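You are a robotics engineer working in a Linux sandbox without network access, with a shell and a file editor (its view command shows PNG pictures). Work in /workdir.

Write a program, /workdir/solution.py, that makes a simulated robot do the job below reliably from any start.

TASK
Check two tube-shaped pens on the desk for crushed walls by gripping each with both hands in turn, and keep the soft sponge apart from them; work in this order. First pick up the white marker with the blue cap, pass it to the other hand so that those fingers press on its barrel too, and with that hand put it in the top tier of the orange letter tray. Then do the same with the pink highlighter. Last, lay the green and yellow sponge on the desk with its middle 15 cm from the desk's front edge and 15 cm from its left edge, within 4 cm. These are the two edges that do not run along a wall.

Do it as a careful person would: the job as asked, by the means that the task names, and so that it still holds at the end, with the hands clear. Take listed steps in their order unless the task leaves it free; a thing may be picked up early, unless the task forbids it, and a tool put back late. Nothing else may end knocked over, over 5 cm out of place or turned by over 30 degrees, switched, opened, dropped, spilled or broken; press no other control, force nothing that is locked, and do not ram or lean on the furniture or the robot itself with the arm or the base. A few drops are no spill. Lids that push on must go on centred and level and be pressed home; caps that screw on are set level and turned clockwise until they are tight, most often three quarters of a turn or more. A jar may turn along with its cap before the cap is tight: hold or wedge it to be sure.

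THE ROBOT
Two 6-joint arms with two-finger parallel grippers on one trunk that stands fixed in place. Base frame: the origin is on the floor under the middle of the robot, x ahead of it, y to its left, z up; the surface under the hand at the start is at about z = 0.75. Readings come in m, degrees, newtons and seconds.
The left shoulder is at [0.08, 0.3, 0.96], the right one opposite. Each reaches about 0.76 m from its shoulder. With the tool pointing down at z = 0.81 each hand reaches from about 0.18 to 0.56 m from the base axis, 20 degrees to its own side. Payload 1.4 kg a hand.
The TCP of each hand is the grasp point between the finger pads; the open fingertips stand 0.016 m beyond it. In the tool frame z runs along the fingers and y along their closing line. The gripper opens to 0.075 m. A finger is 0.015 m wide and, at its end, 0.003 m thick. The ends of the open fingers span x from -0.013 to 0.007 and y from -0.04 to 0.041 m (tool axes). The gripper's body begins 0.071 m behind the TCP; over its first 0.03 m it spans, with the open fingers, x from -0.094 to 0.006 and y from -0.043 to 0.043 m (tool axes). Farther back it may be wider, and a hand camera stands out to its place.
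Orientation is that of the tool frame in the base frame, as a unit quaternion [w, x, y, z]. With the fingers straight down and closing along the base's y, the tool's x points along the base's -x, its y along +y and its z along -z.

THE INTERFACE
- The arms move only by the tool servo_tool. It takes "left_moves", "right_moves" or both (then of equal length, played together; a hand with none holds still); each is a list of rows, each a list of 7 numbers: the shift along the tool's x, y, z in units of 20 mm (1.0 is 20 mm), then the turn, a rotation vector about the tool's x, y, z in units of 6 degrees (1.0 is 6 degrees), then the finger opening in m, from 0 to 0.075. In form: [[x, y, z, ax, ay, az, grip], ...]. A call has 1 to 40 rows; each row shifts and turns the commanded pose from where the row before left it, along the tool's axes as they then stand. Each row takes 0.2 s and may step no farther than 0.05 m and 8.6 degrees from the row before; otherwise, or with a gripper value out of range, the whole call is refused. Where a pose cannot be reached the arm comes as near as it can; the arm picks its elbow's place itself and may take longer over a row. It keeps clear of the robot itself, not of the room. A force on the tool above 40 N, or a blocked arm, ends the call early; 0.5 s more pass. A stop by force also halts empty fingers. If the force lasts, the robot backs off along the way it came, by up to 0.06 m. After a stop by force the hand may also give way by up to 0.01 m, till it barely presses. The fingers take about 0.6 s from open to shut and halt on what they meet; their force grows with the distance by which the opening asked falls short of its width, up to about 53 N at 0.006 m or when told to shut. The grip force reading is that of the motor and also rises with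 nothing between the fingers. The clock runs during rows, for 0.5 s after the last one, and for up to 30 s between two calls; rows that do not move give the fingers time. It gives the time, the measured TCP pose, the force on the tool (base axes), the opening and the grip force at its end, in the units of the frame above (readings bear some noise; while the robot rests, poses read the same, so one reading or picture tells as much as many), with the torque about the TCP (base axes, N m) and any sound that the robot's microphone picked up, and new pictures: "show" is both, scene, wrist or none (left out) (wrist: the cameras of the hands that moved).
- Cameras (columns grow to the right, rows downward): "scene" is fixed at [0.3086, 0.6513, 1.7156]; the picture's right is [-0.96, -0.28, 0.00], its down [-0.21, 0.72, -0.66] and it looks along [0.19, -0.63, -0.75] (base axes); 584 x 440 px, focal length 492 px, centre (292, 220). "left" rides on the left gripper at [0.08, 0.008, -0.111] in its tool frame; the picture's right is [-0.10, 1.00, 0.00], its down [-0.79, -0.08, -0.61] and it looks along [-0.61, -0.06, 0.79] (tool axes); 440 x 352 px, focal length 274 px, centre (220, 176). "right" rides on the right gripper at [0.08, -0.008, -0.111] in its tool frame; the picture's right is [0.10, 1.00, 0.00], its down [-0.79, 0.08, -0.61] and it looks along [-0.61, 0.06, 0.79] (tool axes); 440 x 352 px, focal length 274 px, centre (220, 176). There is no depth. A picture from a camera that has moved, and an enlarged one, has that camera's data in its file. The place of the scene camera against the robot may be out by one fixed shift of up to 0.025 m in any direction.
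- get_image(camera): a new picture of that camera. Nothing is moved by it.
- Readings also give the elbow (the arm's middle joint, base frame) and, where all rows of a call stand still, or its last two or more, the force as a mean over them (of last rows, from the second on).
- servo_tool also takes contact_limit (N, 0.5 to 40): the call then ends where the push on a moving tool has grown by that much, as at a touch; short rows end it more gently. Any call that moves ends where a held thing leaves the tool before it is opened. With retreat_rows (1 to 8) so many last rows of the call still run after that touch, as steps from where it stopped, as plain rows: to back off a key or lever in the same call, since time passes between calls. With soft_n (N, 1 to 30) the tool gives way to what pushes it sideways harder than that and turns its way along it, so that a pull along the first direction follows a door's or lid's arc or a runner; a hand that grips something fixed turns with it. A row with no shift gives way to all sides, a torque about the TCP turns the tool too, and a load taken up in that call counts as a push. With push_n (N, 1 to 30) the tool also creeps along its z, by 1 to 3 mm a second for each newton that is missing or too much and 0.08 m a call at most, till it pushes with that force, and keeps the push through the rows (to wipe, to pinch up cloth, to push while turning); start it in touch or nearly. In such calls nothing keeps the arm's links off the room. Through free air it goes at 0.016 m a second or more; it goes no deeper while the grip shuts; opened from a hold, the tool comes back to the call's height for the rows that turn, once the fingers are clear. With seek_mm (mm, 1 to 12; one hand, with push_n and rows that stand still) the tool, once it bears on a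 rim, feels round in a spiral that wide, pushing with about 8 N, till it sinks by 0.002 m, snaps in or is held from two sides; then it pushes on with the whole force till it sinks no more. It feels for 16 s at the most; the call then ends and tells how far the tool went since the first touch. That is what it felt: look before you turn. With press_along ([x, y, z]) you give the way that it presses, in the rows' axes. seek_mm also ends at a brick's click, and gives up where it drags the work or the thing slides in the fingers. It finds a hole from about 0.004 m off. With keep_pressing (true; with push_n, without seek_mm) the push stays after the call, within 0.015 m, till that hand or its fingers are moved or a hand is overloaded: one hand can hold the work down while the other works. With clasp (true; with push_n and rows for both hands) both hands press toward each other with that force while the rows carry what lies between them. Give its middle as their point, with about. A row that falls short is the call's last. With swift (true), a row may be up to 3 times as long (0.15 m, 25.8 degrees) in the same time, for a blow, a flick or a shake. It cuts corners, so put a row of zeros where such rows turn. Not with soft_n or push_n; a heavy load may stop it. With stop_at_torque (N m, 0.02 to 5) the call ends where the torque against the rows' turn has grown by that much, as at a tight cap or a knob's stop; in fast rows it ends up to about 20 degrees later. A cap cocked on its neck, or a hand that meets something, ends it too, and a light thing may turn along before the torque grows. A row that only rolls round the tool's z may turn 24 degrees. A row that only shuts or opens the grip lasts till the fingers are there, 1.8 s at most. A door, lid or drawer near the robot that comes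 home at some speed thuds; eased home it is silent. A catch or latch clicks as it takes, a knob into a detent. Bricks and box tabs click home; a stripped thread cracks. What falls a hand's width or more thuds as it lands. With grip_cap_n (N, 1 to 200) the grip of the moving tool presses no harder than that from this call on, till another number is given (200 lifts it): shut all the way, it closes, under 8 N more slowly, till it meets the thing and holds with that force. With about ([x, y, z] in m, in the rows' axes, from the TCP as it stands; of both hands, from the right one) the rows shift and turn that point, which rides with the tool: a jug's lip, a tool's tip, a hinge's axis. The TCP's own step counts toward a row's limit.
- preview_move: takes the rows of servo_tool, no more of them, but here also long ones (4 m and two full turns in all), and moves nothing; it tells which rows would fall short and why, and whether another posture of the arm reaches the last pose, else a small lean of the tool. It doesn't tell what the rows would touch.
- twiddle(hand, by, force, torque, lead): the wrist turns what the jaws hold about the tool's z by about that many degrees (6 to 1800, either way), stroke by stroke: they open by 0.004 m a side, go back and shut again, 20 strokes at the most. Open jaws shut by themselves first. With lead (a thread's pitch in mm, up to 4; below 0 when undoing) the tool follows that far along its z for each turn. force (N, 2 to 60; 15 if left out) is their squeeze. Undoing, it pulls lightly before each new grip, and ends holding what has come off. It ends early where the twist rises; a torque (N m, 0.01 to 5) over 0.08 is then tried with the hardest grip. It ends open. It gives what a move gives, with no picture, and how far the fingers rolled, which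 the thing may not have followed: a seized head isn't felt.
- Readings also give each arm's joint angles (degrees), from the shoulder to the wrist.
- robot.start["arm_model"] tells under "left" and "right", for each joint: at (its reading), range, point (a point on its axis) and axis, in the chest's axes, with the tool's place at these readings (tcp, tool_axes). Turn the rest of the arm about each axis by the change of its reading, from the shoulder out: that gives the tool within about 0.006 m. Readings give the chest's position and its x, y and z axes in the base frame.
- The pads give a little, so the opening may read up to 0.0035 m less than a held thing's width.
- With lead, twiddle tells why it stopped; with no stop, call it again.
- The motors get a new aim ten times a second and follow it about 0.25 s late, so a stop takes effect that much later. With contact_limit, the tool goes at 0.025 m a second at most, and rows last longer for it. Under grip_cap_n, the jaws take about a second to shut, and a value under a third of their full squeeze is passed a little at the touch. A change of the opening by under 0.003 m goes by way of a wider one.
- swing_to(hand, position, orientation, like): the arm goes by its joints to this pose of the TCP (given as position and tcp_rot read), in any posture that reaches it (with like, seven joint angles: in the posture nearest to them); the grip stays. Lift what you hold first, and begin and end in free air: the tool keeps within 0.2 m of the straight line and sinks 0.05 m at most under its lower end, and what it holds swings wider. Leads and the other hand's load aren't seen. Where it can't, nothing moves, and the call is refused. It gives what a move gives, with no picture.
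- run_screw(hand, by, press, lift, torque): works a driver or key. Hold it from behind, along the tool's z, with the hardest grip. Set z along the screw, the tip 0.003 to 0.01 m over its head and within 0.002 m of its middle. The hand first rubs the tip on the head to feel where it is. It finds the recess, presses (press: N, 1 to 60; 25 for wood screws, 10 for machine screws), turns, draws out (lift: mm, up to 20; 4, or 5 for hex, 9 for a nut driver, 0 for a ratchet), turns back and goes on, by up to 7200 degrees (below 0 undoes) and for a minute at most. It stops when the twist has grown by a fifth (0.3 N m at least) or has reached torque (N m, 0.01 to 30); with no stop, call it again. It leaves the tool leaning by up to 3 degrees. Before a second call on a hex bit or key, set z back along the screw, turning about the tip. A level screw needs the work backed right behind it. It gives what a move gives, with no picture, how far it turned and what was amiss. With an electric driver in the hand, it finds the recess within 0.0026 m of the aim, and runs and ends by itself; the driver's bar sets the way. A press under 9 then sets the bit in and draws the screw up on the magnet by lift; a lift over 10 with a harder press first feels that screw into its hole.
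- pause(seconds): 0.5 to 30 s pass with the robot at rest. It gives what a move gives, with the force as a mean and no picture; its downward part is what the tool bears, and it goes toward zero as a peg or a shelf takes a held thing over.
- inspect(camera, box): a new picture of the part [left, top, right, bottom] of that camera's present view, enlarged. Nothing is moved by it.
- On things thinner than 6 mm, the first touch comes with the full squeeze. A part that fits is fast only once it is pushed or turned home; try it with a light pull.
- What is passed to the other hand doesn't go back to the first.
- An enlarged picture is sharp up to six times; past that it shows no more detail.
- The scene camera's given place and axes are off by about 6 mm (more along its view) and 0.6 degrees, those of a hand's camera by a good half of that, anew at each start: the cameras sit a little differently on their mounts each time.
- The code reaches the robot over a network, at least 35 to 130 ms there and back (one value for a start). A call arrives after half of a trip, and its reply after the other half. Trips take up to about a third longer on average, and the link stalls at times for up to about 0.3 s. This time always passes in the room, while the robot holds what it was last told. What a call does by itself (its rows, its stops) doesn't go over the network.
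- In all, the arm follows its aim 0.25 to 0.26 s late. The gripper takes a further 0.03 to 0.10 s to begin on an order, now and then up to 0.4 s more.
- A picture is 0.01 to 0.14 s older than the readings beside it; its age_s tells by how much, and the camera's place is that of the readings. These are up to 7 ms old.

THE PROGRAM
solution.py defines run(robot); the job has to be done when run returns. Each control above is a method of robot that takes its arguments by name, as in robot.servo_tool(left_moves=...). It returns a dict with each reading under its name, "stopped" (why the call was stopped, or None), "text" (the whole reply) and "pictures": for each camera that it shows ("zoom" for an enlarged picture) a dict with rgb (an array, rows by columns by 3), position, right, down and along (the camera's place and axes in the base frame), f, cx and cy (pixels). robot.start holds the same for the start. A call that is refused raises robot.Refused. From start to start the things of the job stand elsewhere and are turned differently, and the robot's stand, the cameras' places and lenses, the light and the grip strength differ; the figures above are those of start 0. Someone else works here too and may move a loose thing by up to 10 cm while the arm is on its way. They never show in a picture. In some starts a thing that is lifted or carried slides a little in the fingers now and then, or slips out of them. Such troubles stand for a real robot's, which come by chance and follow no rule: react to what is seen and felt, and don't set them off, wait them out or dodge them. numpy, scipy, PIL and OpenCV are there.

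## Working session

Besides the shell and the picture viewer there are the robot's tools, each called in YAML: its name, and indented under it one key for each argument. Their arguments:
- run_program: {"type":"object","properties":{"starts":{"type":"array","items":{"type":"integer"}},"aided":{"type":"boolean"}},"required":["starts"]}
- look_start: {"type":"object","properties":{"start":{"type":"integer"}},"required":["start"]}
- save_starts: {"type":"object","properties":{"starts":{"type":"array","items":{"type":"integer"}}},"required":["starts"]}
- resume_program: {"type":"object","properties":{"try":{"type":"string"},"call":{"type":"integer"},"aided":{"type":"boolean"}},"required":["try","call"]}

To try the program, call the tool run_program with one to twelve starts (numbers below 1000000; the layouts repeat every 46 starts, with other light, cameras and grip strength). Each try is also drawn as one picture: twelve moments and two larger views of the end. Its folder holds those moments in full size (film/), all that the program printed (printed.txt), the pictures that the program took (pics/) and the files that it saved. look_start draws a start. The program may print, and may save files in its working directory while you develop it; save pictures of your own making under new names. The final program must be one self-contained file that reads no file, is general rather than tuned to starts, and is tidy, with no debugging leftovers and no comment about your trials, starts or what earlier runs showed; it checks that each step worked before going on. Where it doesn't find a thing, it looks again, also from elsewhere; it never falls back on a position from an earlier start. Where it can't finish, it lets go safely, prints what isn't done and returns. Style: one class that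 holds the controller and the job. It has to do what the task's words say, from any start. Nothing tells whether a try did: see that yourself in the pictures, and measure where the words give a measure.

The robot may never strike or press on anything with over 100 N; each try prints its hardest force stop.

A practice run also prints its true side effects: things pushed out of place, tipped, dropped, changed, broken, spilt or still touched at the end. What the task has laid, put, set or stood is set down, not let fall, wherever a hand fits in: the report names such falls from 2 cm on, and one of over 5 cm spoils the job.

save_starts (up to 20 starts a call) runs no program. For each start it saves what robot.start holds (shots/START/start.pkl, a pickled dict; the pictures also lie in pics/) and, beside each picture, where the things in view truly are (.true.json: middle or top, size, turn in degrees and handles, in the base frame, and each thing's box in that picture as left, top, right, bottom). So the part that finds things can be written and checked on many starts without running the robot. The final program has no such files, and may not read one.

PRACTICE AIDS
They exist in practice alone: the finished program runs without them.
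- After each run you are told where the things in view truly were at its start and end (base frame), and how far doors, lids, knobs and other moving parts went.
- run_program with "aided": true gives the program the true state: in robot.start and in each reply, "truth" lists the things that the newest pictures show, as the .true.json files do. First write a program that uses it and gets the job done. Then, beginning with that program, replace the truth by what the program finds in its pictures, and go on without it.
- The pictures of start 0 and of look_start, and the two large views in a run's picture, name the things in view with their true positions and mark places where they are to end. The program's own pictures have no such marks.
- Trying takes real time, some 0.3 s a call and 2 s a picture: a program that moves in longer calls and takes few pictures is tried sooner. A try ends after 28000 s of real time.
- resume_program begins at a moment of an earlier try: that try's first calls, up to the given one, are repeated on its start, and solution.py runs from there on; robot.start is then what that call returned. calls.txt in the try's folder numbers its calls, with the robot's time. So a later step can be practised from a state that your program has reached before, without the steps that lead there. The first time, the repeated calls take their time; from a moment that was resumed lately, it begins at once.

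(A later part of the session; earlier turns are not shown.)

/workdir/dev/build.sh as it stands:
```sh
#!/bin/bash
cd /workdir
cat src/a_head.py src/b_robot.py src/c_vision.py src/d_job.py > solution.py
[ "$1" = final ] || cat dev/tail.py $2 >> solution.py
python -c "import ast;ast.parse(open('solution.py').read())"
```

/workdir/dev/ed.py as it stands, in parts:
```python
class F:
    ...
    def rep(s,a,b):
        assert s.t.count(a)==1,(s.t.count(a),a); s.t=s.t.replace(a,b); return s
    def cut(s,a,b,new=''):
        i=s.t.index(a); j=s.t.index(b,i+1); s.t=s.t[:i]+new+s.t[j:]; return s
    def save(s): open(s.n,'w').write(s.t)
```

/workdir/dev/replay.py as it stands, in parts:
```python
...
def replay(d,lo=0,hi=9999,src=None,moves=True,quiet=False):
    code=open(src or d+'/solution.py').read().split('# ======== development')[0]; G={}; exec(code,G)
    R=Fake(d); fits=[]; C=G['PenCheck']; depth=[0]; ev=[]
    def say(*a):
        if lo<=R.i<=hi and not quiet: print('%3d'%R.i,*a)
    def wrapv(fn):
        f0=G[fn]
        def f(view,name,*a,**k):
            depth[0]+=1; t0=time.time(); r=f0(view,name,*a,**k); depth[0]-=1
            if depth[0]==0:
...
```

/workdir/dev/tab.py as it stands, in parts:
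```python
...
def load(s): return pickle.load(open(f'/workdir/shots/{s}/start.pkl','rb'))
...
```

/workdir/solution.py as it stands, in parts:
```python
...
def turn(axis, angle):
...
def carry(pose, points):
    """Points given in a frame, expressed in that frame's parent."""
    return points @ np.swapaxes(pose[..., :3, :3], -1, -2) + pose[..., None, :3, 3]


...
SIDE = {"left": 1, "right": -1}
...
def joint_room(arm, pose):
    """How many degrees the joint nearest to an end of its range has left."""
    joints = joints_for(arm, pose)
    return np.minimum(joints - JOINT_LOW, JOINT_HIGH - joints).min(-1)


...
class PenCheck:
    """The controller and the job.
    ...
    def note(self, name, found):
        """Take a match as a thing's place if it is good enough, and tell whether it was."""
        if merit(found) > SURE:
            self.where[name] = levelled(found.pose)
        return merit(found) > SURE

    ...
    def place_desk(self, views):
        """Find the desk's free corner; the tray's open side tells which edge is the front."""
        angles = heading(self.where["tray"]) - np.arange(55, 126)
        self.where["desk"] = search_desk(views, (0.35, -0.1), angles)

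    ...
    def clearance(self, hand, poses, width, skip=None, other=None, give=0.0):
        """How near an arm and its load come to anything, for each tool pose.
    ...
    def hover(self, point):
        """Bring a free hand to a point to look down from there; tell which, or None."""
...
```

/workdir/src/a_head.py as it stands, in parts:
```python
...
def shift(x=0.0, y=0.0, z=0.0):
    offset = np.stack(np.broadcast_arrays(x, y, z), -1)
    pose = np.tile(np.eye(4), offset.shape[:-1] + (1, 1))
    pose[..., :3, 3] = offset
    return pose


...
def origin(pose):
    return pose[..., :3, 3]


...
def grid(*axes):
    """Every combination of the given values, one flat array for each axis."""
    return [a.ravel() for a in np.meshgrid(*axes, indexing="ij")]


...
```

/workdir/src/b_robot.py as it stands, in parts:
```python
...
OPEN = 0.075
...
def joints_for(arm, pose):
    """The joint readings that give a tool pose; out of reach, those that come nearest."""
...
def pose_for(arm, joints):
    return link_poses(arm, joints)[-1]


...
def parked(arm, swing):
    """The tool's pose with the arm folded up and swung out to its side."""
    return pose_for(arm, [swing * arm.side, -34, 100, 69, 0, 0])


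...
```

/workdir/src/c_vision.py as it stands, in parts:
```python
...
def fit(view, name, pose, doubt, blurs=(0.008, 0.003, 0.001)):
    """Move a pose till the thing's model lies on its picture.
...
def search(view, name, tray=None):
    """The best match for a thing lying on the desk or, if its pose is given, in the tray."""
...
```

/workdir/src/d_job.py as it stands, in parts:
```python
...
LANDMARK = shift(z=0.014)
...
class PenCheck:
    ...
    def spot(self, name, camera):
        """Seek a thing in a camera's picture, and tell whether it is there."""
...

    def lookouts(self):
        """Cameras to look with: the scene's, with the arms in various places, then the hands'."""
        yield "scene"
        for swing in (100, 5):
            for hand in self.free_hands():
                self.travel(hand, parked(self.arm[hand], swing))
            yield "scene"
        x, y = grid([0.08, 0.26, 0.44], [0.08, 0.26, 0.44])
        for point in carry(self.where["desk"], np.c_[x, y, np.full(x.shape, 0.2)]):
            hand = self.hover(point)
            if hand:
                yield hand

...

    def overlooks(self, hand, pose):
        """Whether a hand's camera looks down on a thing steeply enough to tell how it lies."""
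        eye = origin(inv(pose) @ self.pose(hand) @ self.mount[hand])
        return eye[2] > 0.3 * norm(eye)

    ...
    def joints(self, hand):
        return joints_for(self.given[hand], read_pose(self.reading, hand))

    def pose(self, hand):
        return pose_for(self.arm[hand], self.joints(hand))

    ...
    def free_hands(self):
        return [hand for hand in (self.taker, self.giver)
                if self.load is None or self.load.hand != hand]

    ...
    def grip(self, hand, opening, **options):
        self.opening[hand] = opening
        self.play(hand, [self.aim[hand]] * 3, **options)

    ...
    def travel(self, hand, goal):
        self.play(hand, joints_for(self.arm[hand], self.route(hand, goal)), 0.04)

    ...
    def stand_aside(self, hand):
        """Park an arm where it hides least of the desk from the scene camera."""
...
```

```bash
cd /workdir; cat dev/tab.py dev/mont.py dev/draw.py; ls shots | tr '\n' ' '
```

```text
import json,pickle,glob,numpy as np
def truth(s):
    T={}
    for c in ['left','right','scene']:
        for t in json.load(open(f'/workdir/shots/{s}/pics/000_{c}.true.json'))['things']: T[t['name']]=t
    return T
def load(s): return pickle.load(open(f'/workdir/shots/{s}/start.pkl','rb'))
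if __name__=='__main__':
  names=set()
  for s in range(60):
    T=truth(s); d=load(s); names|=set(T)
    def f(n):
        if n not in T: return '      --       '
        t=T[n]; c=t.get('centre',t.get('top')); return '%.3f %6.3f %4s'%(c[0],c[1],int(t.get('yaw',0)))
    p=d['pictures']['scene']
    print(s,'M',f('marker pen'),'H',f('highlighter'),'S',f('sponge')[:12],'E',f('eraser'),'T',f('third letter tray'),'D',f('desk top'),np.round(p['position'],2),int(p['f']))
  print(names)
import sys
from PIL import Image,ImageDraw
def mont(files,out,cols=3,scale=1.0,labels=None):
    ims=[(Image.open(f).convert('RGB') if isinstance(f,str) else Image.fromarray(f)) for f in files]
    ims=[i.resize((int(i.width*scale),int(i.height*scale)),Image.LANCZOS) for i in ims]
    w=max(i.width for i in ims);h=max(i.height for i in ims)
    im=Image.new('RGB',(w*min(cols,len(ims)),h*((len(ims)+cols-1)//cols)))
    for i,a in enumerate(ims):
        l=labels[i] if labels else (files[i][-28:] if isinstance(files[i],str) else str(i))
        ImageDraw.Draw(a).text((5,5),str(l),fill='red'); im.paste(a,(i%cols*w,i//cols*h))
    im.save(out)
if __name__=='__main__':
    mont(sys.argv[4:],sys.argv[1],int(sys.argv[2]),float(sys.argv[3]))
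import cv2,numpy as np
def draw(G,im,v,n,pose,col=(255,0,0)):
    for pts,c in G['THINGS'][n].parts:
        u=np.clip(G['project'](v,G['carry'](pose,pts))-.5,-5000,5000)
        cv2.polylines(im,[cv2.convexHull(np.round(u*16).astype(np.int32))],True,col,1,cv2.LINE_AA,4)
0 1 10 100 101 102 103 104 105 106 107 108 109 11 110 111 112 113 114 115 116 117 118 119 12 13 14 15 16 17 18 19 2 20 21 22 23 24 25 26 27 28 29 3 30 31 32 33 34 35 36 37 38 39 4 40 41 42 43 44 45 46 47 48 49 5 50 51 52 53 54 55 56 57 58 59 6 7 8 9 
```

```bash
cd /workdir; python dev/mont.py v/m.png 2 1 runs/030_start161/pics/101_zoom.png v/fits/101.png; python - <<'E'
from PIL import Image; import numpy as np,json
im=np.array(Image.open('/workdir/runs/030_start161/pics/101_zoom.png').convert('RGB'));print(im.shape)
print(json.load(open('/workdir/runs/030_start161/pics/101_zoom.json')))
E
cd dev; python tab.py | awk '{print $1, $(NF-4),$(NF-3),$(NF-2),$(NF-1),$NF}' | head -60 | paste - - 
```

```text
0 -45 [0.31 0.65 1.72] 492	1 [ 1.07 -0.25 1.73] 527
2 [ 1.09 -0.19 1.76] 560	3 -45 [0.26 0.64 1.72] 492
4 [0.35 0.62 1.8 ] 512	5 [0.05 0.8 2. ] 604
6 [ 1.08 -0.18 1.78] 528	7 [ 1.03 -0.22 1.78] 531
8 [ 1.02 -0.25 1.78] 518	9 -45 [0.31 0.68 1.74] 475
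10 [ 1.04 -0.21 1.78] 549	11 [ 1.18 -0.03 1.71] 467
12 -45 [0.25 0.58 1.74] 508	13 -45 [0.15 0.83 2.03] 604
14 -45 [0.37 0.63 1.76] 507	15 [ 1.12 -0.25 1.65] 524
16 [ 1.15 -0.31 1.61] 538	17 [ 0.75 -0.73 2.08] 604
18 -45 [0.18 0.55 1.74] 524	19 -45 [0.43 0.65 1.77] 511
20 -45 [0.25 0.71 1.66] 508	21 [ 1.19 -0.03 1.72] 477
22 [ 0.22 -0.7 1.62] 413	23 [ 0.96 -0.21 1.83] 528
24 0.83 -0.22 1.8 ] 537	25 [ 1.18 -0.39 1.54] 480
26 [ 0.17 -1.2 2.17] 604	27 [0.26 0.61 1.8 ] 485
28 [ 1.07 -0.33 1.71] 507	29 -45 [0.26 0.54 1.84] 492
30 [ 1.18 -0.2 1.67] 534	31 [ 1.3 -0.16 1.49] 509
32 [ 1.16 -0.39 1.59] 541	33 [ 0.37 -0.78 1.54] 438
34 -- [1.31 0.39 1.55] 552	35 1.18 -0.33 1.6 ] 528
36 -45 [0.31 0.69 1.73] 497	37 -45 [0.29 0.61 1.74] 498
38 [ 1.25 -0.09 1.66] 496	39 [ 1.24 -0.29 1.53] 537
40 [ 1.05 -0.42 1.66] 483	41 0.8 -0.66 1.6 ] 512
42 1.22 -0.24 1.6 ] 557	43 -45 [0.17 0.64 1.72] 497
44 [ 0.61 -0.66 1.73] 471	45 [ 0.98 -0.33 1.77] 483
46 -45 [0.4 0.58 1.79] 500	47 [ 1.01 -0.13 1.82] 565
48 [ 1.19 -0.12 1.69] 521	49 -45 [0.22 0.63 1.71] 494
50 -45 [0.49 0.66 1.79] 524	51 -45 [0.04 0.82 1.97] 604
52 [ 1.24 -0.35 1.51] 482	53 -45 [-0.57 1.59 2.28] 604
54 [ 0.17 -0.99 1.74] 585	55 [ 0.14 -1.38 1.95] 604
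56 [ 1.05 -0.11 1.79] 501	57 [ 1.25 -0.19 1.58] 530
58 -45 [0.06 0.82 1.95] 604	59 [ 1.14 -0.21 1.73] 545Traceback (most recent call last):
  File "/workdir/dev/mont.py", line 13, in <module>
    mont(sys.argv[4:],sys.argv[1],int(sys.argv[2]),float(sys.argv[3]))
    ~~~~^^^^^^^^^^^^^^^^^^^^^^^^^^^^^^^^^^^^^^^^^^^^^^^^^^^^^^^^^^^^^^
  File "/workdir/dev/mont.py", line 4, in mont
    ims=[(Image.open(f).convert('RGB') if isinstance(f,str) else Image.fromarray(f)) for f in files]
          ~~~~~~~~~~^^^
    fp = builtins.open(filename, "rb")
FileNotFoundError: [Errno 2] No such file or directory: 'runs/030_start161/pics/101_zoom.png'
Traceback (most recent call last):
  File "<stdin>", line 2, in <module>
FileNotFoundError: [Errno 2] No such file or directory: '/workdir/runs/030_start161/pics/101_zoom.png'
```

View /workdir/v/m.png

```text
The path /workdir/v/m.png does not exist. Please provide a valid path.
```

```bash
cd /workdir; ls runs/030_start161/pics | grep zoom.png | head -12 | tr '\n' ' '; f=$(ls runs/030_start161/pics/*zoom.png | sed -n 6p); python dev/mont.py v/m.png 2 1 $f v/fits/101.png
```

```text
010_zoom.png 074_zoom.png 078_zoom.png 119_zoom.png 123_zoom.png 127_zoom.png 152_zoom.png 156_zoom.png 160_zoom.png 184_zoom.png 188_zoom.png 192_zoom.png 
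```

View /workdir/v/m.png

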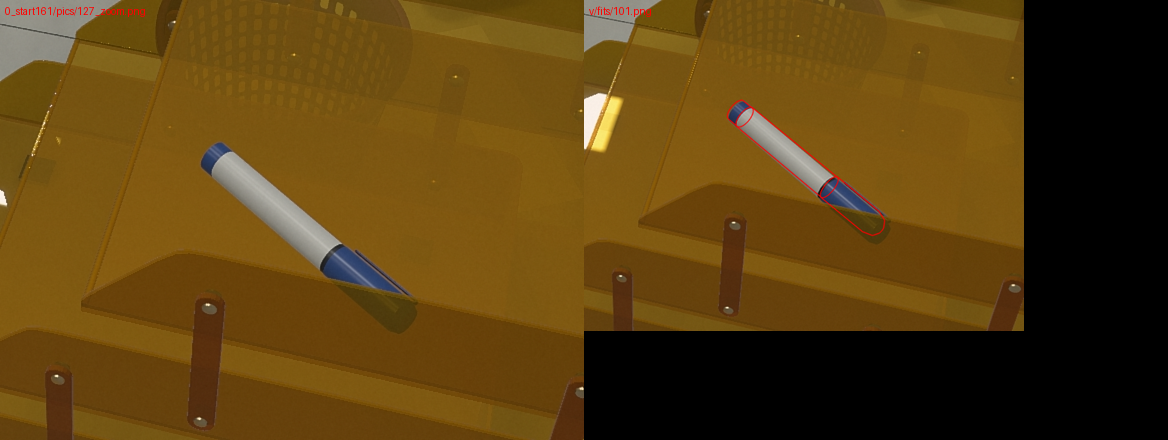

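```bash
cd /workdir; cat dev/ed.py; cp -r src dev/src_before_view; python - <<'E'
import sys; sys.path.insert(0,'dev')
from ed import F
f=F('d')
f.cut('    def lookouts(self):','    def overlooks(self','''    def lookouts(self, name):
        """Cameras to look with: the scene's, with the arms in various places, then the hands'."""
        yield "scene"
        for swing in (100, 5):
            for hand in self.free_hands():
                self.travel(hand, parked(self.arm[hand], swing))
            yield "scene"
        places = [self.where[thing] for thing in dict.fromkeys([name, "tray"])
                  if thing in self.where]
        for place in [*places, *self.where["desk"] @ shift(*grid(*[[0.1, 0.28, 0.46]] * 2))]:
            yield from self.hovers(place)

    def find(self, name):
        if not any(self.spot(name, camera) for camera in self.lookouts(name)):
            raise RuntimeError(f"the {name} wasn't found")

    def sights(self, hand):
        """Look at the sponge from widely different postures, and return the lines of sight."""
        arm = self.arm[hand]
        postures = joints_for(arm, self.viewpoints(hand, self.where["sponge"]))
        tried, sights = [self.joints(hand)], []
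        while len(sights) < 6:
            if len(tried) > min(len(postures), 10):
                raise RuntimeError(f"the {hand} hand sees too little of the sponge")
            tried.append(postures[cdist(postures, tried).min(1).argmax()])
            self.travel(hand, pose_for(arm, tried[-1]))
            self.grip(hand, OPEN)
            view = self.view(hand)
            found = search(view, "sponge")
            if found.pose is not None:
                found = fit(view, "sponge", found.pose, (0.05, 0.05, 0.05, 10, 10, 15))
            if min(found.score, found.shown) > 0.78:
                line = inv(self.pose(hand)) @ [view.pose, found.pose @ LANDMARK]
                sights.append((self.joints(hand), origin(line)))
        self.stand_aside(hand)
        return sights

''')
f.save()
E
grep -n "def overlooks" -B3 -A3 src/d_job.py
```

```text
class F:
    def __init__(s,n): s.n='/workdir/src/'+{'a':'a_head','b':'b_robot','c':'c_vision','d':'d_job'}[n]+'.py'; s.t=open(s.n).read()
    def rep(s,a,b):
        assert s.t.count(a)==1,(s.t.count(a),a); s.t=s.t.replace(a,b); return s
    def cut(s,a,b,new=''):
        i=s.t.index(a); j=s.t.index(b,i+1); s.t=s.t[:i]+new+s.t[j:]; return s
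    def save(s): open(s.n,'w').write(s.t)
392-        self.stand_aside(hand)
393-        return sights
394-
395:    def overlooks(self, hand, pose):
396-        """Whether a hand's camera looks down on a thing steeply enough to tell how it lies."""
397-        eye = origin(inv(pose) @ self.pose(hand) @ self.mount[hand])
398-        return eye[2] > 0.3 * norm(eye)
```

```bash
cd /workdir; python - <<'E'
import sys; sys.path.insert(0,'dev')
from ed import F
f=F('d')
f.rep('''        places = [self.where[thing] for thing in dict.fromkeys([name, "tray"])
                  if thing in self.where]
        for place in [*places, *self.where["desk"] @ shift(*grid(*[[0.1, 0.28, 0.46]] * 2))]:
            yield from self.hovers(place)
''','''        places = [self.where[thing] for thing in (name, "tray") if thing in self.where]
        places += list(self.where["desk"] @ shift(*grid([0.1, 0.28, 0.46], [0.1, 0.28, 0.46])))
        yield from filter(None, map(self.hover, places))
''')
f.rep('''        for point in carry(desk, np.array([[0.22, 0.01, 0.085], [0.01, 0.22, 0.085]])):
            hand = self.hover(point)
            if hand:
                views.append(self.view(hand))
''','''        for hand in filter(None, map(self.hover, desk @ shift([0.24, 0.03], [0.03, 0.2]))):
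            views.append(self.view(hand))
''')
f.cut('    def hover(self','    def stand_aside','''    def hover(self, place):
        """Bring a free hand to where its camera looks down on a place; tell which, or None."""
        for hand in self.nearest_first(self.free_hands(), place):
            tools = self.viewpoints(hand, place)
            if len(tools):
                self.travel(hand, tools[origin(tools @ self.mount[hand])[:, 2].argmax()])
                return hand
        return None

''')
f.rep('''        hands = sorted(SIDE, key=lambda hand: norm(origin(goal) - self.arm[hand].base))
''','''        hands = self.nearest_first(SIDE, goal)
''')
f.rep('''    def play(self, hand,''','''    def nearest_first(self, hands, place):
        return sorted(hands, key=lambda hand: norm(origin(place) - self.arm[hand].base))

    def play(self, hand,''')
f.rep('''    def plan_handover(self''','''    def viewpoints(self, hand, place):
        """Tool poses, well clear of everything, from which a hand's camera sees a place."""
        around, slant, roll, distance = np.random.default_rng(self.troubles).uniform(
            [0, 120, 0, 0.22], [360, 180, 360, 0.38], (20000, 4)).T
        tools = (place @ turn("z", around) @ turn("x", slant) @ turn("z", roll)
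                 @ shift(z=-distance) @ turn("x", -18) @ inv(self.mount[hand]))
        tools = tools[joint_room(self.arm[hand], tools) > 10][:1500]
        return tools[self.clearance(hand, tools, OPEN) > 0.07]

    def plan_handover(self''')
f.rep('''        costs = (2e-4 * np.abs(roll) + 1e-4 * np.abs(yaw) + 0.3 * np.abs(v - lane)
                 - 0.5 * np.minimum(front, 0.05))
''','''        costs = (2e-4 * np.abs(roll) + 1e-4 * np.abs(yaw) + 0.3 * np.abs(places[:, 1, 3] - lane)
                 - 0.5 * np.minimum(front, 0.05))
''')
f.save()
E
dev/build.sh dev; python - <<'E'
import sys; sys.path.insert(0,'/workdir/dev'); sys.path.insert(0,'/workdir')
from tab import *
import solution as S, time
from solution import *
class R: pass
for s in (0,2,23,25,34,5,26):
    r=R(); r.start=load(s); j=PenCheck(r)
    j.note('tray',search(j.scene,'tray')); j.place_desk([j.scene])
    out=[]
    for pl in [j.where['tray'],j.where['tray']@shift(-.07,-.03),*(j.where['desk']@shift([0.24, 0.03], [0.03, 0.2])),*(j.where["desk"] @ shift(*grid([0.1, 0.46], [0.1, 0.46])))]:
        for h in j.nearest_first(SIDE,pl):
            t=j.viewpoints(h,pl)
            if len(t):
                e=origin(inv(pl)@t@j.mount[h]); k=e[:,2].argmax(); out.append('%s%d %s'%(h[0],len(t),(e[k]*100).astype(int))); break
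        else: out.append('none')
    print(s,out)
E
```

```text
0 ['l7 [-13  24  24]', 'l5 [-14  24  24]', 'r791 [ 0  1 37]', 'r518 [-2  0 37]', 'r333 [ 1  1 35]', 'r795 [ 0 -3 37]', 'r1103 [-4  3 36]', 'r228 [-16 -13  31]']
2 ['l14 [-8 23 27]', 'l44 [-4 22 28]', 'r708 [ 0  0 37]', 'r552 [ 0 -2 37]', 'r379 [ 1  0 35]', 'l598 [-4 -1 37]', 'r1144 [-1  0 37]', 'r284 [-16  -8  33]']
23 ['l4 [-8 23 27]', 'l42 [-7 20 29]', 'r588 [ 0  0 37]', 'r473 [-5 -4 37]', 'r282 [ 0  0 35]', 'l580 [-4 -1 37]', 'r1057 [ 0  1 37]', 'r287 [-16  -8  33]']
25 ['l2 [-8 23 27]', 'l43 [-7 20 29]', 'r712 [ 0 -1 37]', 'r586 [-5 -4 37]', 'r488 [-2 -1 37]', 'l641 [-4 -2 36]', 'r1107 [-1  1 37]', 'r220 [ -6 -16  31]']
34 ['l127 [-9 15 32]', 'l79 [-13  14  31]', 'r740 [-11   0  36]', 'r974 [-4 -1 37]', 'r1062 [-1  0 37]', 'l188 [-6 -1 37]', 'r10 [-24 -12  25]', 'none']
5 ['l27 [-6 23 27]', 'l9 [-11  24  26]', 'r591 [ 0  0 37]', 'r412 [-5 -4 37]', 'r219 [ 4 -2 34]', 'l586 [-4 -1 37]', 'r1085 [-1  0 37]', 'r312 [-16  -8  33]']
26 ['l25 [-6 22 28]', 'l24 [-3 24 27]', 'r713 [ 0  1 37]', 'r498 [-1  0 37]', 'r264 [-3  0 33]', 'r672 [-3 -1 37]', 'r1149 [-1  0 37]', 'r272 [-12 -12  32]']
```

```bash
cd /workdir; python - <<'E'
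import sys; sys.path.insert(0,'dev')
from ed import F
f=F('d')
f.rep('def viewpoints(self, hand, place):','def viewpoints(self, hand, place, farthest):')
f.rep('[360, 180, 360, 0.38]','[360, 180, 360, farthest]')
f.rep('self.viewpoints(hand, self.where["sponge"])','self.viewpoints(hand, self.where["sponge"], 0.38)')
f.rep('''            tools = self.viewpoints(hand, place)
            if len(tools):
                self.travel(hand, tools[origin(tools @ self.mount[hand])[:, 2].argmax()])
''','''            tools = self.viewpoints(hand, place, 0.5)
            if len(tools):
                misses = origin(tools @ self.mount[hand]) - origin(place @ shift(z=0.35))
                self.travel(hand, tools[norm(misses, axis=1).argmin()])
''')
f.save()
E
dev/build.sh dev; python - <<'E'
import sys; sys.path.insert(0,'/workdir/dev'); sys.path.insert(0,'/workdir')
from tab import *
import solution as S, time
from solution import *
class R: pass
for s in (0,2,23,25,34,5,26):
    r=R(); r.start=load(s); j=PenCheck(r)
    j.note('tray',search(j.scene,'tray')); j.place_desk([j.scene])
    out=[]
    for pl in [j.where['tray'],j.where['tray']@shift(-.07,-.03),*(j.where['desk']@shift([0.24, 0.03], [0.03, 0.2])),*(j.where["desk"] @ shift(*grid([0.1, 0.46], [0.1, 0.46])))]:
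        for h in j.nearest_first(SIDE,pl):
            t=j.viewpoints(h,pl,.5)
            if len(t):
                e=origin(inv(pl)@t@j.mount[h]); k=norm(e-[0,0,.35],axis=1).argmin(); out.append('%s%d %s'%(h[0],len(t),(e[k]*100).astype(int))); break
        else: out.append('none')
    print(s,out)
E
cat dev/x3.py
```

```text
0 ['l63 [-11  23  30]', 'l57 [ 0 28 29]', 'r800 [ 0  0 34]', 'r506 [ 0  0 34]', 'r338 [ 0  0 34]', 'r937 [ 0 -3 31]', 'r1217 [-1 -1 34]', 'r446 [ -4 -14  30]']
2 ['l96 [-12  20  30]', 'l128 [-9 19 29]', 'r660 [ 0  0 34]', 'r526 [ 0  0 35]', 'r388 [ 0  0 34]', 'l772 [ 0 -3 33]', 'r1215 [ 0  0 32]', 'r485 [ -5 -12  28]']
23 ['l89 [-19  16  29]', 'l146 [-9 19 29]', 'r556 [ 0  0 34]', 'r447 [ 0  0 34]', 'r280 [ 0  0 34]', 'l736 [ 0 -1 33]', 'r1160 [ 0  0 36]', 'r520 [ -5 -12  28]']
25 ['l82 [-12  24  32]', 'l126 [-7 20 28]', 'r681 [ 0  0 34]', 'r576 [ 0  0 34]', 'r475 [ 0  0 34]', 'l828 [-1  0 33]', 'r1198 [ 0  0 34]', 'r394 [ -9 -14  34]']
34 ['l249 [-8 11 29]', 'l230 [ 1 15 30]', 'r946 [-8 -2 33]', 'r1007 [ 0  0 33]', 'r1138 [ 0  0 32]', 'l433 [ 0  1 35]', 'r81 [-21 -12  24]', 'l13 [-33  -3  30]']
5 ['l89 [-6 22 27]', 'l74 [ 3 27 27]', 'r577 [ 0  0 34]', 'r393 [ 0  0 34]', 'r217 [ 0  0 34]', 'l760 [ 0 -1 33]', 'r1182 [ 0  0 32]', 'r536 [ -5 -12  28]']
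26 ['l97 [-12  22  32]', 'l93 [-6 22 27]', 'r689 [ 0  0 34]', 'r464 [ 0  0 35]', 'r261 [ 0  0 32]', 'r860 [ 1 -2 35]', 'r1223 [ 0  0 32]', 'r490 [ -4 -14  30]']

class _Proxy(_Proxy):
    """drops the load once in each of: giver's carry, taker's carry, sponge's carry"""
    def __init__(s,robot):
        super().__init__(robot); s.rng=np.random.default_rng(int(robot.start['pictures']['scene']['rgb'].sum()))
        s.todo={'right':s.rng.integers(0,3),'left':s.rng.integers(0,2),'sponge':0}
    def servo_tool(s,**k):
        h='left' if 'left_moves' in k else 'right'; rows=k[h+'_moves']; W=[l[2][h+'_width'] for l in s.log if h+'_width' in l[2]][-1]
        import traceback
        key='sponge' if W>.04 else h
        if rows[0][6]==0 and W>.01 and len(rows)>5 and 'travel' in [f.name for f in traceback.extract_stack()] and s.log[-1][1].get(h+'_moves',[]).__len__()<40:
            s.todo[key]-=1
            if s.todo[key]==-1:
                n=s.rng.integers(1,len(rows))
                s._r.servo_tool(**{h+'_moves':rows[:n-1]+[rows[n-1][:6]+[min(W+.015,.075)]]}); 
                r=s._r.servo_tool(**{h+'_moves':[[0]*7]*2}); r={**r,'stopped':'INJECTED drop at %s row %d/%d'%(r[h+'_position'],n,len(rows))}
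                s.log.append(('servo_tool',k,s._strip(r))); return r
        r=s._r.servo_tool(**k); s.log.append(('servo_tool',k,s._strip(r))); return r
```

```bash
cd /workdir; cat > dev/x5.py <<'E'

_spot = PenCheck.spot
PenCheck.spot = lambda self, name, camera: False if camera == "scene" and name in self.laid else _spot(self, name, camera)
E
dev/build.sh dev dev/x5.py; sed -i "s/split('# ======== development')\[0\]; G={}; exec(code,G)/split('# ======== development'); G={}; exec(code[0],G); exec(code[1][code[1].index('_spot = '):],G) if len(code)>1 and '_spot = ' in code[1] else 0/" dev/replay.py; grep -n "exec(code" dev/replay.py
```

```text
28:    code=open(src or d+'/solution.py').read().split('# ======== development'); G={}; exec(code[0],G); exec(code[1][code[1].index('_spot = '):],G) if len(code)>1 and '_spot = ' in code[1] else 0
```

run_program:
  starts: [161,140,139,141,142,143]
  aided: true

```text
start 161: the program ran to its end; ended at 631 s after 213 calls; force stops 0; side effects: none; picture: runs/031_start161/film.png
truly, at the start (base frame, m): marker pen middle [0.518, -0.146, 0.759], turned 46.0 degrees; third letter tray top [0.777, 0.237, 0.934], turned -46.0 degrees; highlighter middle [0.288, -0.169, 0.758], turned -174.0 degrees; sponge middle [0.418, -0.013, 0.766]; eraser middle [0.388, -0.36, 0.756], turned -45.0 degrees; lower front tray link middle [0.641, 0.104, 0.825], turned to 0.0 degrees (shut 0.0, open 39.0); upper front tray link middle [0.694, 0.156, 0.914], turned to 0.0 degrees (shut 0.0, open 39.0); three-tier letter tray middle [0.67, 0.133, 0.784], turned -46.0 degrees; second tray tier middle [0.74, 0.201, 0.856], turned to 0.0 degrees (shut 0.0, open 39.0); lower rear tray link middle [0.763, 0.224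, 0.825], turned to 0.0 degrees (shut 0.0, open 39.0); third tray tier middle [0.793, 0.253, 0.945], turned to 0.0 degrees (shut 0.0, open 39.0); upper rear tray link middle [0.816, 0.276, 0.914], turned to 0.0 degrees (shut 0.0, open 39.0); voucher file cover middle [0.818, -0.282, 0.752], turned to -0.0 degrees (shut 101.0, open 0.0)
truly, at the end (base frame, m): marker pen middle [0.743, 0.163, 0.943], turned 9.0 degrees; third letter tray top [0.777, 0.237, 0.934], turned -46.0 degrees; highlighter middle [0.739, 0.235, 0.942], turned 37.0 degrees; sponge middle [0.334, -0.227, 0.766]; eraser middle [0.388, -0.36, 0.756], turned -45.0 degrees
truly, parts that move: lower front tray link turns from 0 (shut) to 39 (open) degrees: 0 at the start, 0 to 0 on the way, 0 at the end; upper front tray link turns from 0 (shut) to 39 (open) degrees: 0 at the start, 0 to 0 on the way, 0 at the end; second tray tier turns from 0 (shut) to 39 (open) degrees: 0 at the start, 0 to 0 on the way, 0 at the end; lower rear tray link turns from 0 (shut) to 39 (open) degrees: 0 at the start, 0 to 0 on the way, 0 at the end; third tray tier turns from 0 (shut) to 39 (open) degrees: 0 at the start, 0 to 0 on the way, 0 at the end; upper rear tray link turns from 0 (shut) to 39 (open) degrees: 0 at the start, 0 to 0 on the way, 0 at the end; voucher file cover turns from 101 (shut) to 0 (open) degrees: -0 at the start, -0 to -0 on the way, -0 at the end; bill file cover turns from 101 (shut) to 0 (open) degrees: -0 at the start, -0 to -0 on the way, -0 at the end
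All done.

start 140: the program ran to its end; ended at 691 s after 242 calls; force stops 0; side effects: none; picture: runs/031_start140/film.png
truly, at the start (base frame, m): marker pen middle [0.576, -0.132, 0.759], turned 1.0 degrees; third letter tray top [0.781, 0.233, 0.934], turned -46.0 degrees; highlighter middle [0.289, -0.161, 0.758], turned -162.0 degrees; sponge middle [0.449, 0.032, 0.766]; eraser middle [0.392, -0.364, 0.756], turned -45.0 degrees; lower front tray link middle [0.645, 0.1, 0.825], turned to 0.0 degrees (shut 0.0, open 39.0); upper front tray link middle [0.699, 0.152, 0.914], turned to 0.0 degrees (shut 0.0, open 39.0); three-tier letter tray middle [0.675, 0.128, 0.784], turned -46.0 degrees; second tray tier middle [0.744, 0.196, 0.856], turned to 0.0 degrees (shut 0.0, open 39.0); lower rear tray link middle [0.767, 0.219, 0.825], turned to 0.0 degrees (shut 0.0, open 39.0); third tray tier middle [0.797, 0.248, 0.945], turned to 0.0 degrees (shut 0.0, open 39.0); upper rear tray link middle [0.821, 0.272, 0.914], turned to 0.0 degrees (shut 0.0, open 39.0); voucher file cover middle [0.818, -0.282, 0.752], turned to -0.0 degrees (shut 101.0, open 0.0)
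truly, at the end (base frame, m): marker pen middle [0.758, 0.143, 0.943], turned 11.0 degrees; third letter tray top [0.781, 0.233, 0.934], turned -46.0 degrees; highlighter middle [0.709, 0.199, 0.942], turned 36.0 degrees; sponge middle [0.333, -0.229, 0.766]
truly, parts that move: lower front tray link turns from 0 (shut) to 39 (open) degrees: 0 at the start, 0 to 0 on the way, 0 at the end; upper front tray link turns from 0 (shut) to 39 (open) degrees: 0 at the start, 0 to 0 on the way, 0 at the end; second tray tier turns from 0 (shut) to 39 (open) degrees: 0 at the start, 0 to 0 on the way, 0 at the end; lower rear tray link turns from 0 (shut) to 39 (open) degrees: 0 at the start, 0 to 0 on the way, 0 at the end; third tray tier turns from 0 (shut) to 39 (open) degrees: 0 at the start, 0 to 0 on the way, 0 at the end; upper rear tray link turns from 0 (shut) to 39 (open) degrees: 0 at the start, 0 to 0 on the way, 0 at the end; voucher file cover turns from 101 (shut) to 0 (open) degrees: -0 at the start, -0 to -0 on the way, -0 at the end; bill file cover turns from 101 (shut) to 0 (open) degrees: -0 at the start, -0 to -0 on the way, -0 at the end
All done.

start 139: the program ran to its end; ended at 533 s after 189 calls; force stops 0; side effects: none; picture: runs/031_start139/film.png
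truly, at the start (base frame, m): marker pen middle [0.388, -0.227, 0.759], turned -52.0 degrees; third letter tray top [0.771, 0.243, 0.934], turned -46.0 degrees; highlighter middle [0.259, -0.171, 0.758], turned -114.0 degrees; sponge middle [0.44, 0.013, 0.766]; eraser middle [0.383, -0.354, 0.756], turned -45.0 degrees; lower front tray link middle [0.636, 0.11, 0.825], turned to 0.0 degrees (shut 0.0, open 39.0); upper front tray link middle [0.689, 0.162, 0.914], turned to 0.0 degrees (shut 0.0, open 39.0); three-tier letter tray middle [0.665, 0.138, 0.784], turned -46.0 degrees; second tray tier middle [0.734, 0.206, 0.856], turned to 0.0 degrees (shut 0.0, open 39.0); lower rear tray link middle [0.758, 0.229, 0.825], turned to 0.0 degrees (shut 0.0, open 39.0); third tray tier middle [0.787, 0.258, 0.945], turned to 0.0 degrees (shut 0.0, open 39.0); upper rear tray link middle [0.811, 0.282, 0.914], turned to 0.0 degrees (shut 0.0, open 39.0); voucher file cover middle [0.818, -0.282, 0.752], turned to -0.0 degrees (shut 101.0, open 0.0)
truly, at the end (base frame, m): marker pen middle [0.741, 0.162, 0.944], turned 14.0 degrees; third letter tray top [0.771, 0.243, 0.934], turned -46.0 degrees; highlighter middle [0.696, 0.206, 0.943], turned 25.0 degrees; sponge middle [0.329, -0.226, 0.766]; desk top top [0.894, -0.306, 0.75], turned -45.0 degrees; eraser middle [0.383, -0.354, 0.756], turned -45.0 degrees
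truly, parts that move: lower front tray link turns from 0 (shut) to 39 (open) degrees: 0 at the start, 0 to 0 on the way, 0 at the end; upper front tray link turns from 0 (shut) to 39 (open) degrees: 0 at the start, 0 to 0 on the way, 0 at the end; second tray tier turns from 0 (shut) to 39 (open) degrees: 0 at the start, 0 to 0 on the way, 0 at the end; lower rear tray link turns from 0 (shut) to 39 (open) degrees: 0 at the start, 0 to 0 on the way, 0 at the end; third tray tier turns from 0 (shut) to 39 (open) degrees: 0 at the start, 0 to 0 on the way, 0 at the end; upper rear tray link turns from 0 (shut) to 39 (open) degrees: 0 at the start, 0 to 0 on the way, 0 at the end; voucher file cover turns from 101 (shut) to 0 (open) degrees: -0 at the start, -0 to -0 on the way, -0 at the end; bill file cover turns from 101 (shut) to 0 (open) degrees: -0 at the start, -0 to -0 on the way, -0 at the end
All done.

start 141: the program ran to its end; ended at 554 s after 185 calls; force stops 0; side effects: none; picture: runs/031_start141/film.png
truly, at the start (base frame, m): marker pen middle [0.579, -0.24, 0.759], turned 25.0 degrees; third letter tray top [0.809, 0.212, 0.934], turned -46.0 degrees; highlighter middle [0.525, -0.191, 0.758], turned -131.0 degrees; sponge middle [0.518, -0.057, 0.766]; desk top top [0.929, -0.271, 0.75], turned -45.0 degrees; eraser middle [0.421, -0.385, 0.756], turned -45.0 degrees; lower front tray link middle [0.674, 0.078, 0.825], turned to 0.0 degrees (shut 0.0, open 39.0); upper front tray link middle [0.727, 0.131, 0.914], turned to 0.0 degrees (shut 0.0, open 39.0); three-tier letter tray middle [0.703, 0.107, 0.784], turned -46.0 degrees; second tray tier middle [0.772, 0.175, 0.856], turned to 0.0 degrees (shut 0.0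, open 39.0); lower rear tray link middle [0.796, 0.198, 0.825], turned to 0.0 degrees (shut 0.0, open 39.0); third tray tier middle [0.825, 0.227, 0.945], turned to 0.0 degrees (shut 0.0, open 39.0)
truly, at the end (base frame, m): marker pen middle [0.769, 0.147, 0.942], turned 20.0 degrees; third letter tray top [0.809, 0.212, 0.934], turned -45.0 degrees; highlighter middle [0.731, 0.176, 0.943], turned 23.0 degrees; sponge middle [0.37, -0.187, 0.766]; desk top top [0.929, -0.271, 0.75], turned -45.0 degrees; eraser middle [0.421, -0.385, 0.756], turned -45.0 degrees
truly, parts that move: lower front tray link turns from 0 (shut) to 39 (open) degrees: 0 at the start, 0 to 0 on the way, 0 at the end; upper front tray link turns from 0 (shut) to 39 (open) degrees: 0 at the start, 0 to 0 on the way, 0 at the end; second tray tier turns from 0 (shut) to 39 (open) degrees: 0 at the start, 0 to 0 on the way, 0 at the end; lower rear tray link turns from 0 (shut) to 39 (open) degrees: 0 at the start, 0 to 0 on the way, 0 at the end; third tray tier turns from 0 (shut) to 39 (open) degrees: 0 at the start, 0 to 0 on the way, 0 at the end; voucher file cover turns from 101 (shut) to 0 (open) degrees: -0 at the start, -0 to -0 on the way, -0 at the end; upper rear tray link turns from 0 (shut) to 39 (open) degrees: 0 at the start, 0 to 0 on the way, 0 at the end; voucher file spine turns from 90 (shut) to 0 (open) degrees: 0 at the start, 0 to 0 on the way, 0 at the end
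All done.

start 142: the program ran to its end; ended at 538 s after 186 calls; force stops 0; side effects: none; picture: runs/031_start142/film.png
truly, at the start (base frame, m): marker pen middle [0.511, -0.182, 0.759], turned -8.0 degrees; third letter tray top [0.797, 0.199, 0.934], turned -46.0 degrees; highlighter middle [0.387, -0.193, 0.758], turned -49.0 degrees; sponge middle [0.4, 0.001, 0.766]; eraser middle [0.408, -0.398, 0.756], turned -45.0 degrees; lower front tray link middle [0.661, 0.066, 0.825], turned to 0.0 degrees (shut 0.0, open 39.0); upper front tray link middle [0.714, 0.118, 0.914], turned to 0.0 degrees (shut 0.0, open 39.0); three-tier letter tray middle [0.69, 0.094, 0.784], turned -46.0 degrees; second tray tier middle [0.759, 0.162, 0.856], turned to 0.0 degrees (shut 0.0, open 39.0); lower rear tray link middle [0.783, 0.186, 0.825], turned to 0.0 degrees (shut 0.0, open 39.0); third tray tier middle [0.813, 0.215, 0.945], turned to 0.0 degrees (shut 0.0, open 39.0); upper rear tray link middle [0.836, 0.238, 0.914], turned to 0.0 degrees (shut 0.0, open 39.0)
truly, at the end (base frame, m): marker pen middle [0.773, 0.133, 0.942], turned 22.0 degrees; third letter tray top [0.797, 0.199, 0.934], turned -46.0 degrees; highlighter middle [0.739, 0.159, 0.942], turned 24.0 degrees; sponge middle [0.368, -0.193, 0.766]; eraser middle [0.408, -0.398, 0.756], turned -45.0 degrees
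truly, parts that move: lower front tray link turns from 0 (shut) to 39 (open) degrees: 0 at the start, 0 to 0 on the way, 0 at the end; upper front tray link turns from 0 (shut) to 39 (open) degrees: 0 at the start, 0 to 0 on the way, 0 at the end; second tray tier turns from 0 (shut) to 39 (open) degrees: 0 at the start, 0 to 0 on the way, 0 at the end; lower rear tray link turns from 0 (shut) to 39 (open) degrees: 0 at the start, 0 to 0 on the way, 0 at the end; third tray tier turns from 0 (shut) to 39 (open) degrees: 0 at the start, 0 to 0 on the way, 0 at the end; upper rear tray link turns from 0 (shut) to 39 (open) degrees: 0 at the start, 0 to 0 on the way, 0 at the end; voucher file cover turns from 101 (shut) to 0 (open) degrees: -0 at the start, -0 to -0 on the way, -0 at the end; bill file cover turns from 101 (shut) to 0 (open) degrees: -0 at the start, -0 to -0 on the way, -0 at the end
All done.

start 143: the program ran to its end; ended at 541 s after 188 calls; force stops 0; side effects: none; picture: runs/031_start143/film.png
truly, at the start (base frame, m): marker pen middle [0.456, -0.233, 0.759], turned -61.0 degrees; third letter tray top [0.763, 0.166, 0.934], turned -46.0 degrees; highlighter middle [0.398, -0.334, 0.758], turned -105.0 degrees; sponge middle [0.482, -0.133, 0.766]; eraser middle [0.375, -0.431, 0.756], turned -45.0 degrees; upper front tray link middle [0.681, 0.085, 0.914], turned to 0.0 degrees (shut 0.0, open 39.0); lower front tray link middle [0.628, 0.032, 0.825], turned to 0.0 degrees (shut 0.0, open 39.0); second tray tier middle [0.726, 0.129, 0.856], turned to 0.0 degrees (shut 0.0, open 39.0); three-tier letter tray middle [0.657, 0.061, 0.784], turned -46.0 degrees; lower rear tray link middle [0.75, 0.152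, 0.825], turned to 0.0 degrees (shut 0.0, open 39.0); third tray tier middle [0.779, 0.181, 0.945], turned to 0.0 degrees (shut 0.0, open 39.0); upper rear tray link middle [0.803, 0.205, 0.914], turned to 0.0 degrees (shut 0.0, open 39.0); voucher file cover middle [0.818, -0.282, 0.752], turned to -0.0 degrees (shut 101.0, open 0.0)
truly, at the end (base frame, m): marker pen middle [0.72, 0.101, 0.942], turned 23.0 degrees; third letter tray top [0.763, 0.166, 0.934], turned -46.0 degrees; highlighter middle [0.733, 0.148, 0.942], turned 44.0 degrees; sponge middle [0.33, -0.227, 0.766]; desk top top [0.894, -0.306, 0.75], turned -45.0 degrees; eraser middle [0.375, -0.431, 0.756], turned -45.0 degrees
truly, parts that move: upper front tray link turns from 0 (shut) to 39 (open) degrees: 0 at the start, 0 to 0 on the way, 0 at the end; lower front tray link turns from 0 (shut) to 39 (open) degrees: 0 at the start, 0 to 0 on the way, 0 at the end; second tray tier turns from 0 (shut) to 39 (open) degrees: 0 at the start, 0 to 0 on the way, 0 at the end; lower rear tray link turns from 0 (shut) to 39 (open) degrees: 0 at the start, 0 to 0 on the way, 0 at the end; third tray tier turns from 0 (shut) to 39 (open) degrees: 0 at the start, 0 to 0 on the way, 0 at the end; upper rear tray link turns from 0 (shut) to 39 (open) degrees: 0 at the start, 0 to 0 on the way, 0 at the end; voucher file cover turns from 101 (shut) to 0 (open) degrees: -0 at the start, -0 to -0 on the way, -0 at the end; bill file cover turns from 101 (shut) to 0 (open) degrees: -0 at the start, -0 to -0 on the way, -0 at the end
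All done.
```

```bash
cd /workdir; python dev/sum.py 031; for s in 161 140; do (python dev/replay.py 031_start$s | grep -v "spon s0.[89]" | cut -c1-110 > /tmp/r$s.txt) & done; wait; grep -A100 put_in_tray /tmp/r161.txt; echo; grep -E "search left|put_in|lay_|pick" /tmp/r140.txt
```

```text
031_start139 L1 532s m[-78 -37  10] h[-80  25   9] tray0 sponge[ 0 -6 16] 
031_start140 L2 690s m[-79 -49   9] h[-75  26   8] tray0 sponge[ 5 -5 16] 
031_start141 L3 554s m[-74 -18   8] h[-81  30   9] tray0 sponge[ 1  1 16] 
031_start142 L4 538s m[-63 -31   8] h[-70  12   8] tray0 sponge[ 4 -4 16] 
031_start143 L5 540s m[-76 -17   8] h[-34   8   8] tray0 sponge[ 1 -6 16] 
031_start161 L23 631s m[-76 -30   9] h[-29  25   8] tray0 sponge[ 4 -3 16] 
 83 put_in_tray marker
 84   fit scene tray s0.96 v0.99 d [0 1 0 0 0 0] err [1 4 0] 0
 84 set_down tray
 86   fit scene tray s0.95 v0.97 d [1 0 0 0 0 0] err [2 4 0] 0
101   search left mark s0.74 v0.89 at [742 162 943] 9 err [ 0 -1  0] 0
105   search scene high s0.82 v0.93 at [ 284 -171  758] -173 err [-3 -3  0] 0
106   search zoom high s0.89 v0.97 at [ 285 -171  758] -173 err [-2 -3  0] 0
106 pick highlighter right move
108   fit right high s0.96 v0.80 d [-1 -1  0  0  0  2] err [-1 -2  0] 2
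108   search right high s0.96 v0.80 at [ 286 -170  758] -171 err [-1 -2  0] 2
110   fit right high s0.95 v0.80 d [ 0 -1  0  0  0  0] err [-2 -1  0] 2
112   fit right high s0.93 v0.84 d [1 0 0 0 0 0] err [-2 -1  0] 1
115   fit right high s0.94 v0.84 d [ 0 -1  0  0 -2  0] err [ 0 -1  1] 2
115 lay_within_reach right give
115 set_down desk
117   fit right high s0.95 v0.84 d [0 0 0 0 0 0] err [-4 -2 -7] 2
132   search right high s0.94 v0.97 at [ 491 -284  758] 93 err [-5 -1 -1] 2
132 pick highlighter right give
135   fit right high s0.93 v0.89 d [ 1 -3  0  0  0  1] err [-2  0 -1] 3
135   search right high s0.93 v0.89 at [ 493 -283  758] 94 err [-2  0 -1] 3
137   fit right high s0.87 v0.90 d [-1  0  0  0  0  0] err [-2 -1 -1] 3
139   fit right high s0.83 v0.86 d [-1  0  0  0  0  0] err [-2 -1 -1] 3
142   fit right high s0.92 v0.94 d [ 1  1  0  0 -2  0] err [-1  0 -5] 2
142 hand_over highlighter
145   fit right high s0.84 v0.87 d [ 0  1 -1  0 -1  0] err [  3   3 -10] -2
147   fit left high s0.87 v0.85 d [ 4  3 10  0  2 -2] err [ 1 -6 -4] -1
156 put_in_tray highlighter
157   fit scene tray s0.94 v0.97 d [-1  1  0  0  0  0] err [1 4 0] 0
157 set_down tray
159   fit scene tray s0.93 v0.95 d [ 0 -1  0  0  0  0] err [2 3 0] 0
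175   search left high s0.87 v0.92 at [738 233 942] 36 err [-1 -1  0] 0
178 measure_desk
185 lay_sponge
187 pick sponge right move
201 set_down desk 0.0
213 PRINT All done.

 48   search left spon s0.77 v1.00 at [455  -9 766] 133 err [  7 -41   0]
 62 pick marker right move
 71 lay_within_reach right give
 87 pick marker right give
107 put_in_tray marker
125   search left mark s0.74 v0.87 at [759 134 943] 10 err [ 1 -8  0] 0
130 pick highlighter right move
144 lay_within_reach right give
161 pick highlighter right give
183 put_in_tray highlighter
204   search left high s0.87 v0.92 at [711 193 942] 34 err [ 2 -6  0] -1
214 lay_sponge
216 pick sponge right move
```

```bash
cd /workdir; python dev/replay.py 031_start143 78 165 -m | cut -c1-130 | grep -A22 put_in_tray
```

```text
 86 put_in_tray marker
 87   fit scene tray s0.97 v0.97 d [0 0 0 0 0 0] err [-5 -1  0] 0
 87 set_down tray
 88 set_down.travel l n39 [ 632   78 1037] moved [243 135 202] F[-9  5 -3] w15.6/57  cpu 3.7
 89   fit scene tray s0.96 v0.96 d [ 0 -1  0  0  0  0] err [-5 -1  0] 0
 90 set_down.settle l n11 [679  90 973] moved [ 43  14 -64] F[-8  4 -2] w15.6/57  cpu 3.3
 91 touch_down.settle l n9 [678  88 950] moved [ -4  -1 -23] F[ 5 -4  3] w15.6/57  
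 92 set_down.touch_down l n3 [680  87 944] moved [2 1 1] F[-3  1  1] w15.6/57  
 93 set_down.touch_down l n3 [683  87 944] moved [ 4  0 10] F[-3  1  3] w15.6/57  
 94 set_down.touch_down l n3 [685  86 944] moved [ 7 -1 20] F[-1  1  4] w15.6/58  
 95 set_down.grip l n3 [686  84 944] moved [ 8 -2 29] F[ 0 -1  3] w33.6/0  
 96 rise.settle l n6 [685  85 960] moved [ 7 -2 45] F[ 0  0 -3] w33.6/0  
 97 set_down.settle l n9 [ 637   76 1035] moved [-48  -7  60] F[ 5 -3  0] w33.6/0  
 98 stand_aside.travel l n40 [ 151  533 1082] moved [-483  458   35] F[2 1 2] w33.6/0  
 99 lookouts.travel l n10 [  25  543 1081] moved [-125   14    0] F[2 2 5] w33.6/0  
100 lookouts.travel r n10 [  25 -545 1083] moved [-122  -15    1] F[2 0 0] w39.6/0  
101 lookouts.travel l n26 [ 306  324 1078] moved [ 282 -219   -3] F[-1  1 -2] w33.6/0  
102 lookouts.travel r n26 [ 302 -321 1084] moved [280 223   2] F[ 2 -3  3] w39.6/0  
103 hover.travel l n40 [ 585   75 1083] moved [ 279 -246    2] F[-6  5 -2] w33.6/0  
104 hover.travel l n1 [ 585   75 1083] moved [-1  4  2] F[-4  4 -2] w33.6/0  
105   search left mark s0.74 v0.90 at [719 100 943] 19 err [ 0 -1  1] 0
106 stand_aside.travel l n40 [ 215  554 1096] moved [-370  483   16] F[2 3 5] w33.6/0  
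107 stand_aside.travel l n8 [ 151  534 1081] moved [-62 -16 -15] F[2 1 2] w33.6/0  
--
131 put_in_tray highlighter
132   fit scene tray s0.95 v0.96 d [0 0 0 0 0 0] err [-5 -1  0] 0
132 set_down tray
133 set_down.travel l n40 [ 590   46 1036] moved [199 106 206] F[1 0 0] w14.6/57  cpu 4.2
134 set_down.travel l n10 [ 646  114 1042] moved [57 71  7] F[-9  5 -3] w14.6/57  
135   fit scene tray s0.94 v0.94 d [ 0 -1  0  0  0  0] err [-5 -2  0] 0
136 set_down.settle l n12 [687 138 974] moved [ 39  27 -68] F[-8  4 -1] w14.6/58  cpu 3.3
137 touch_down.settle l n6 [688 135 963] moved [ -1  -2 -11] F[0 0 2] w14.6/58  
138 set_down.touch_down l n3 [689 135 956] moved [ 1  2 -2] F[0 0 1] w14.6/58  
139 set_down.touch_down l n3 [689 134 947] moved [ 1  1 -1] F[-1  0  2] w14.6/58  
140 set_down.touch_down l n3 [692 134 947] moved [4 1 8] F[-1  0  3] w14.6/58  
141 set_down.touch_down l n3 [695 132 947] moved [ 8 -1 17] F[ 6 -4  4] w14.6/58  
142 set_down.grip l n3 [699 130 951] moved [11 -3 31] F[2 0 4] w33.5/0  
143 rise.settle l n6 [699 130 965] moved [12 -3 45] F[ 0  1 -3] w33.7/0  
144 set_down.settle l n9 [ 651  111 1039] moved [-47 -17  58] F[ 4 -2 -1] w33.7/0  
145 stand_aside.travel l n40 [ 235  548 1096] moved [-412  438   44] F[ 0 -1 -2] w33.7/0  
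146 stand_aside.travel l n8 [ 152  532 1082] moved [-79 -13 -12] F[1 1 2] w33.7/0  
147 lookouts.travel l n10 [  26  543 1082] moved [-124   14    1] F[0 1 1] w33.7/0  
148 lookouts.travel r n10 [  24 -545 1083] moved [-123  -15    1] F[ 0 -1  2] w39.7/0  
149 lookouts.travel l n26 [ 307  323 1079] moved [ 283 -219   -1] F[-1  1 -2] w33.7/0  
150 lookouts.travel r n26 [ 302 -321 1083] moved [279 223   1] F[ 1 -2  3] w39.7/0  
151 hover.travel l n40 [ 557  128 1140] moved [ 251 -193   59] F[-4  4 -3] w33.7/0  
152   search left high s0.85 v0.90 at [732 146 942] 42 err [ 0 -2  0] -1
```

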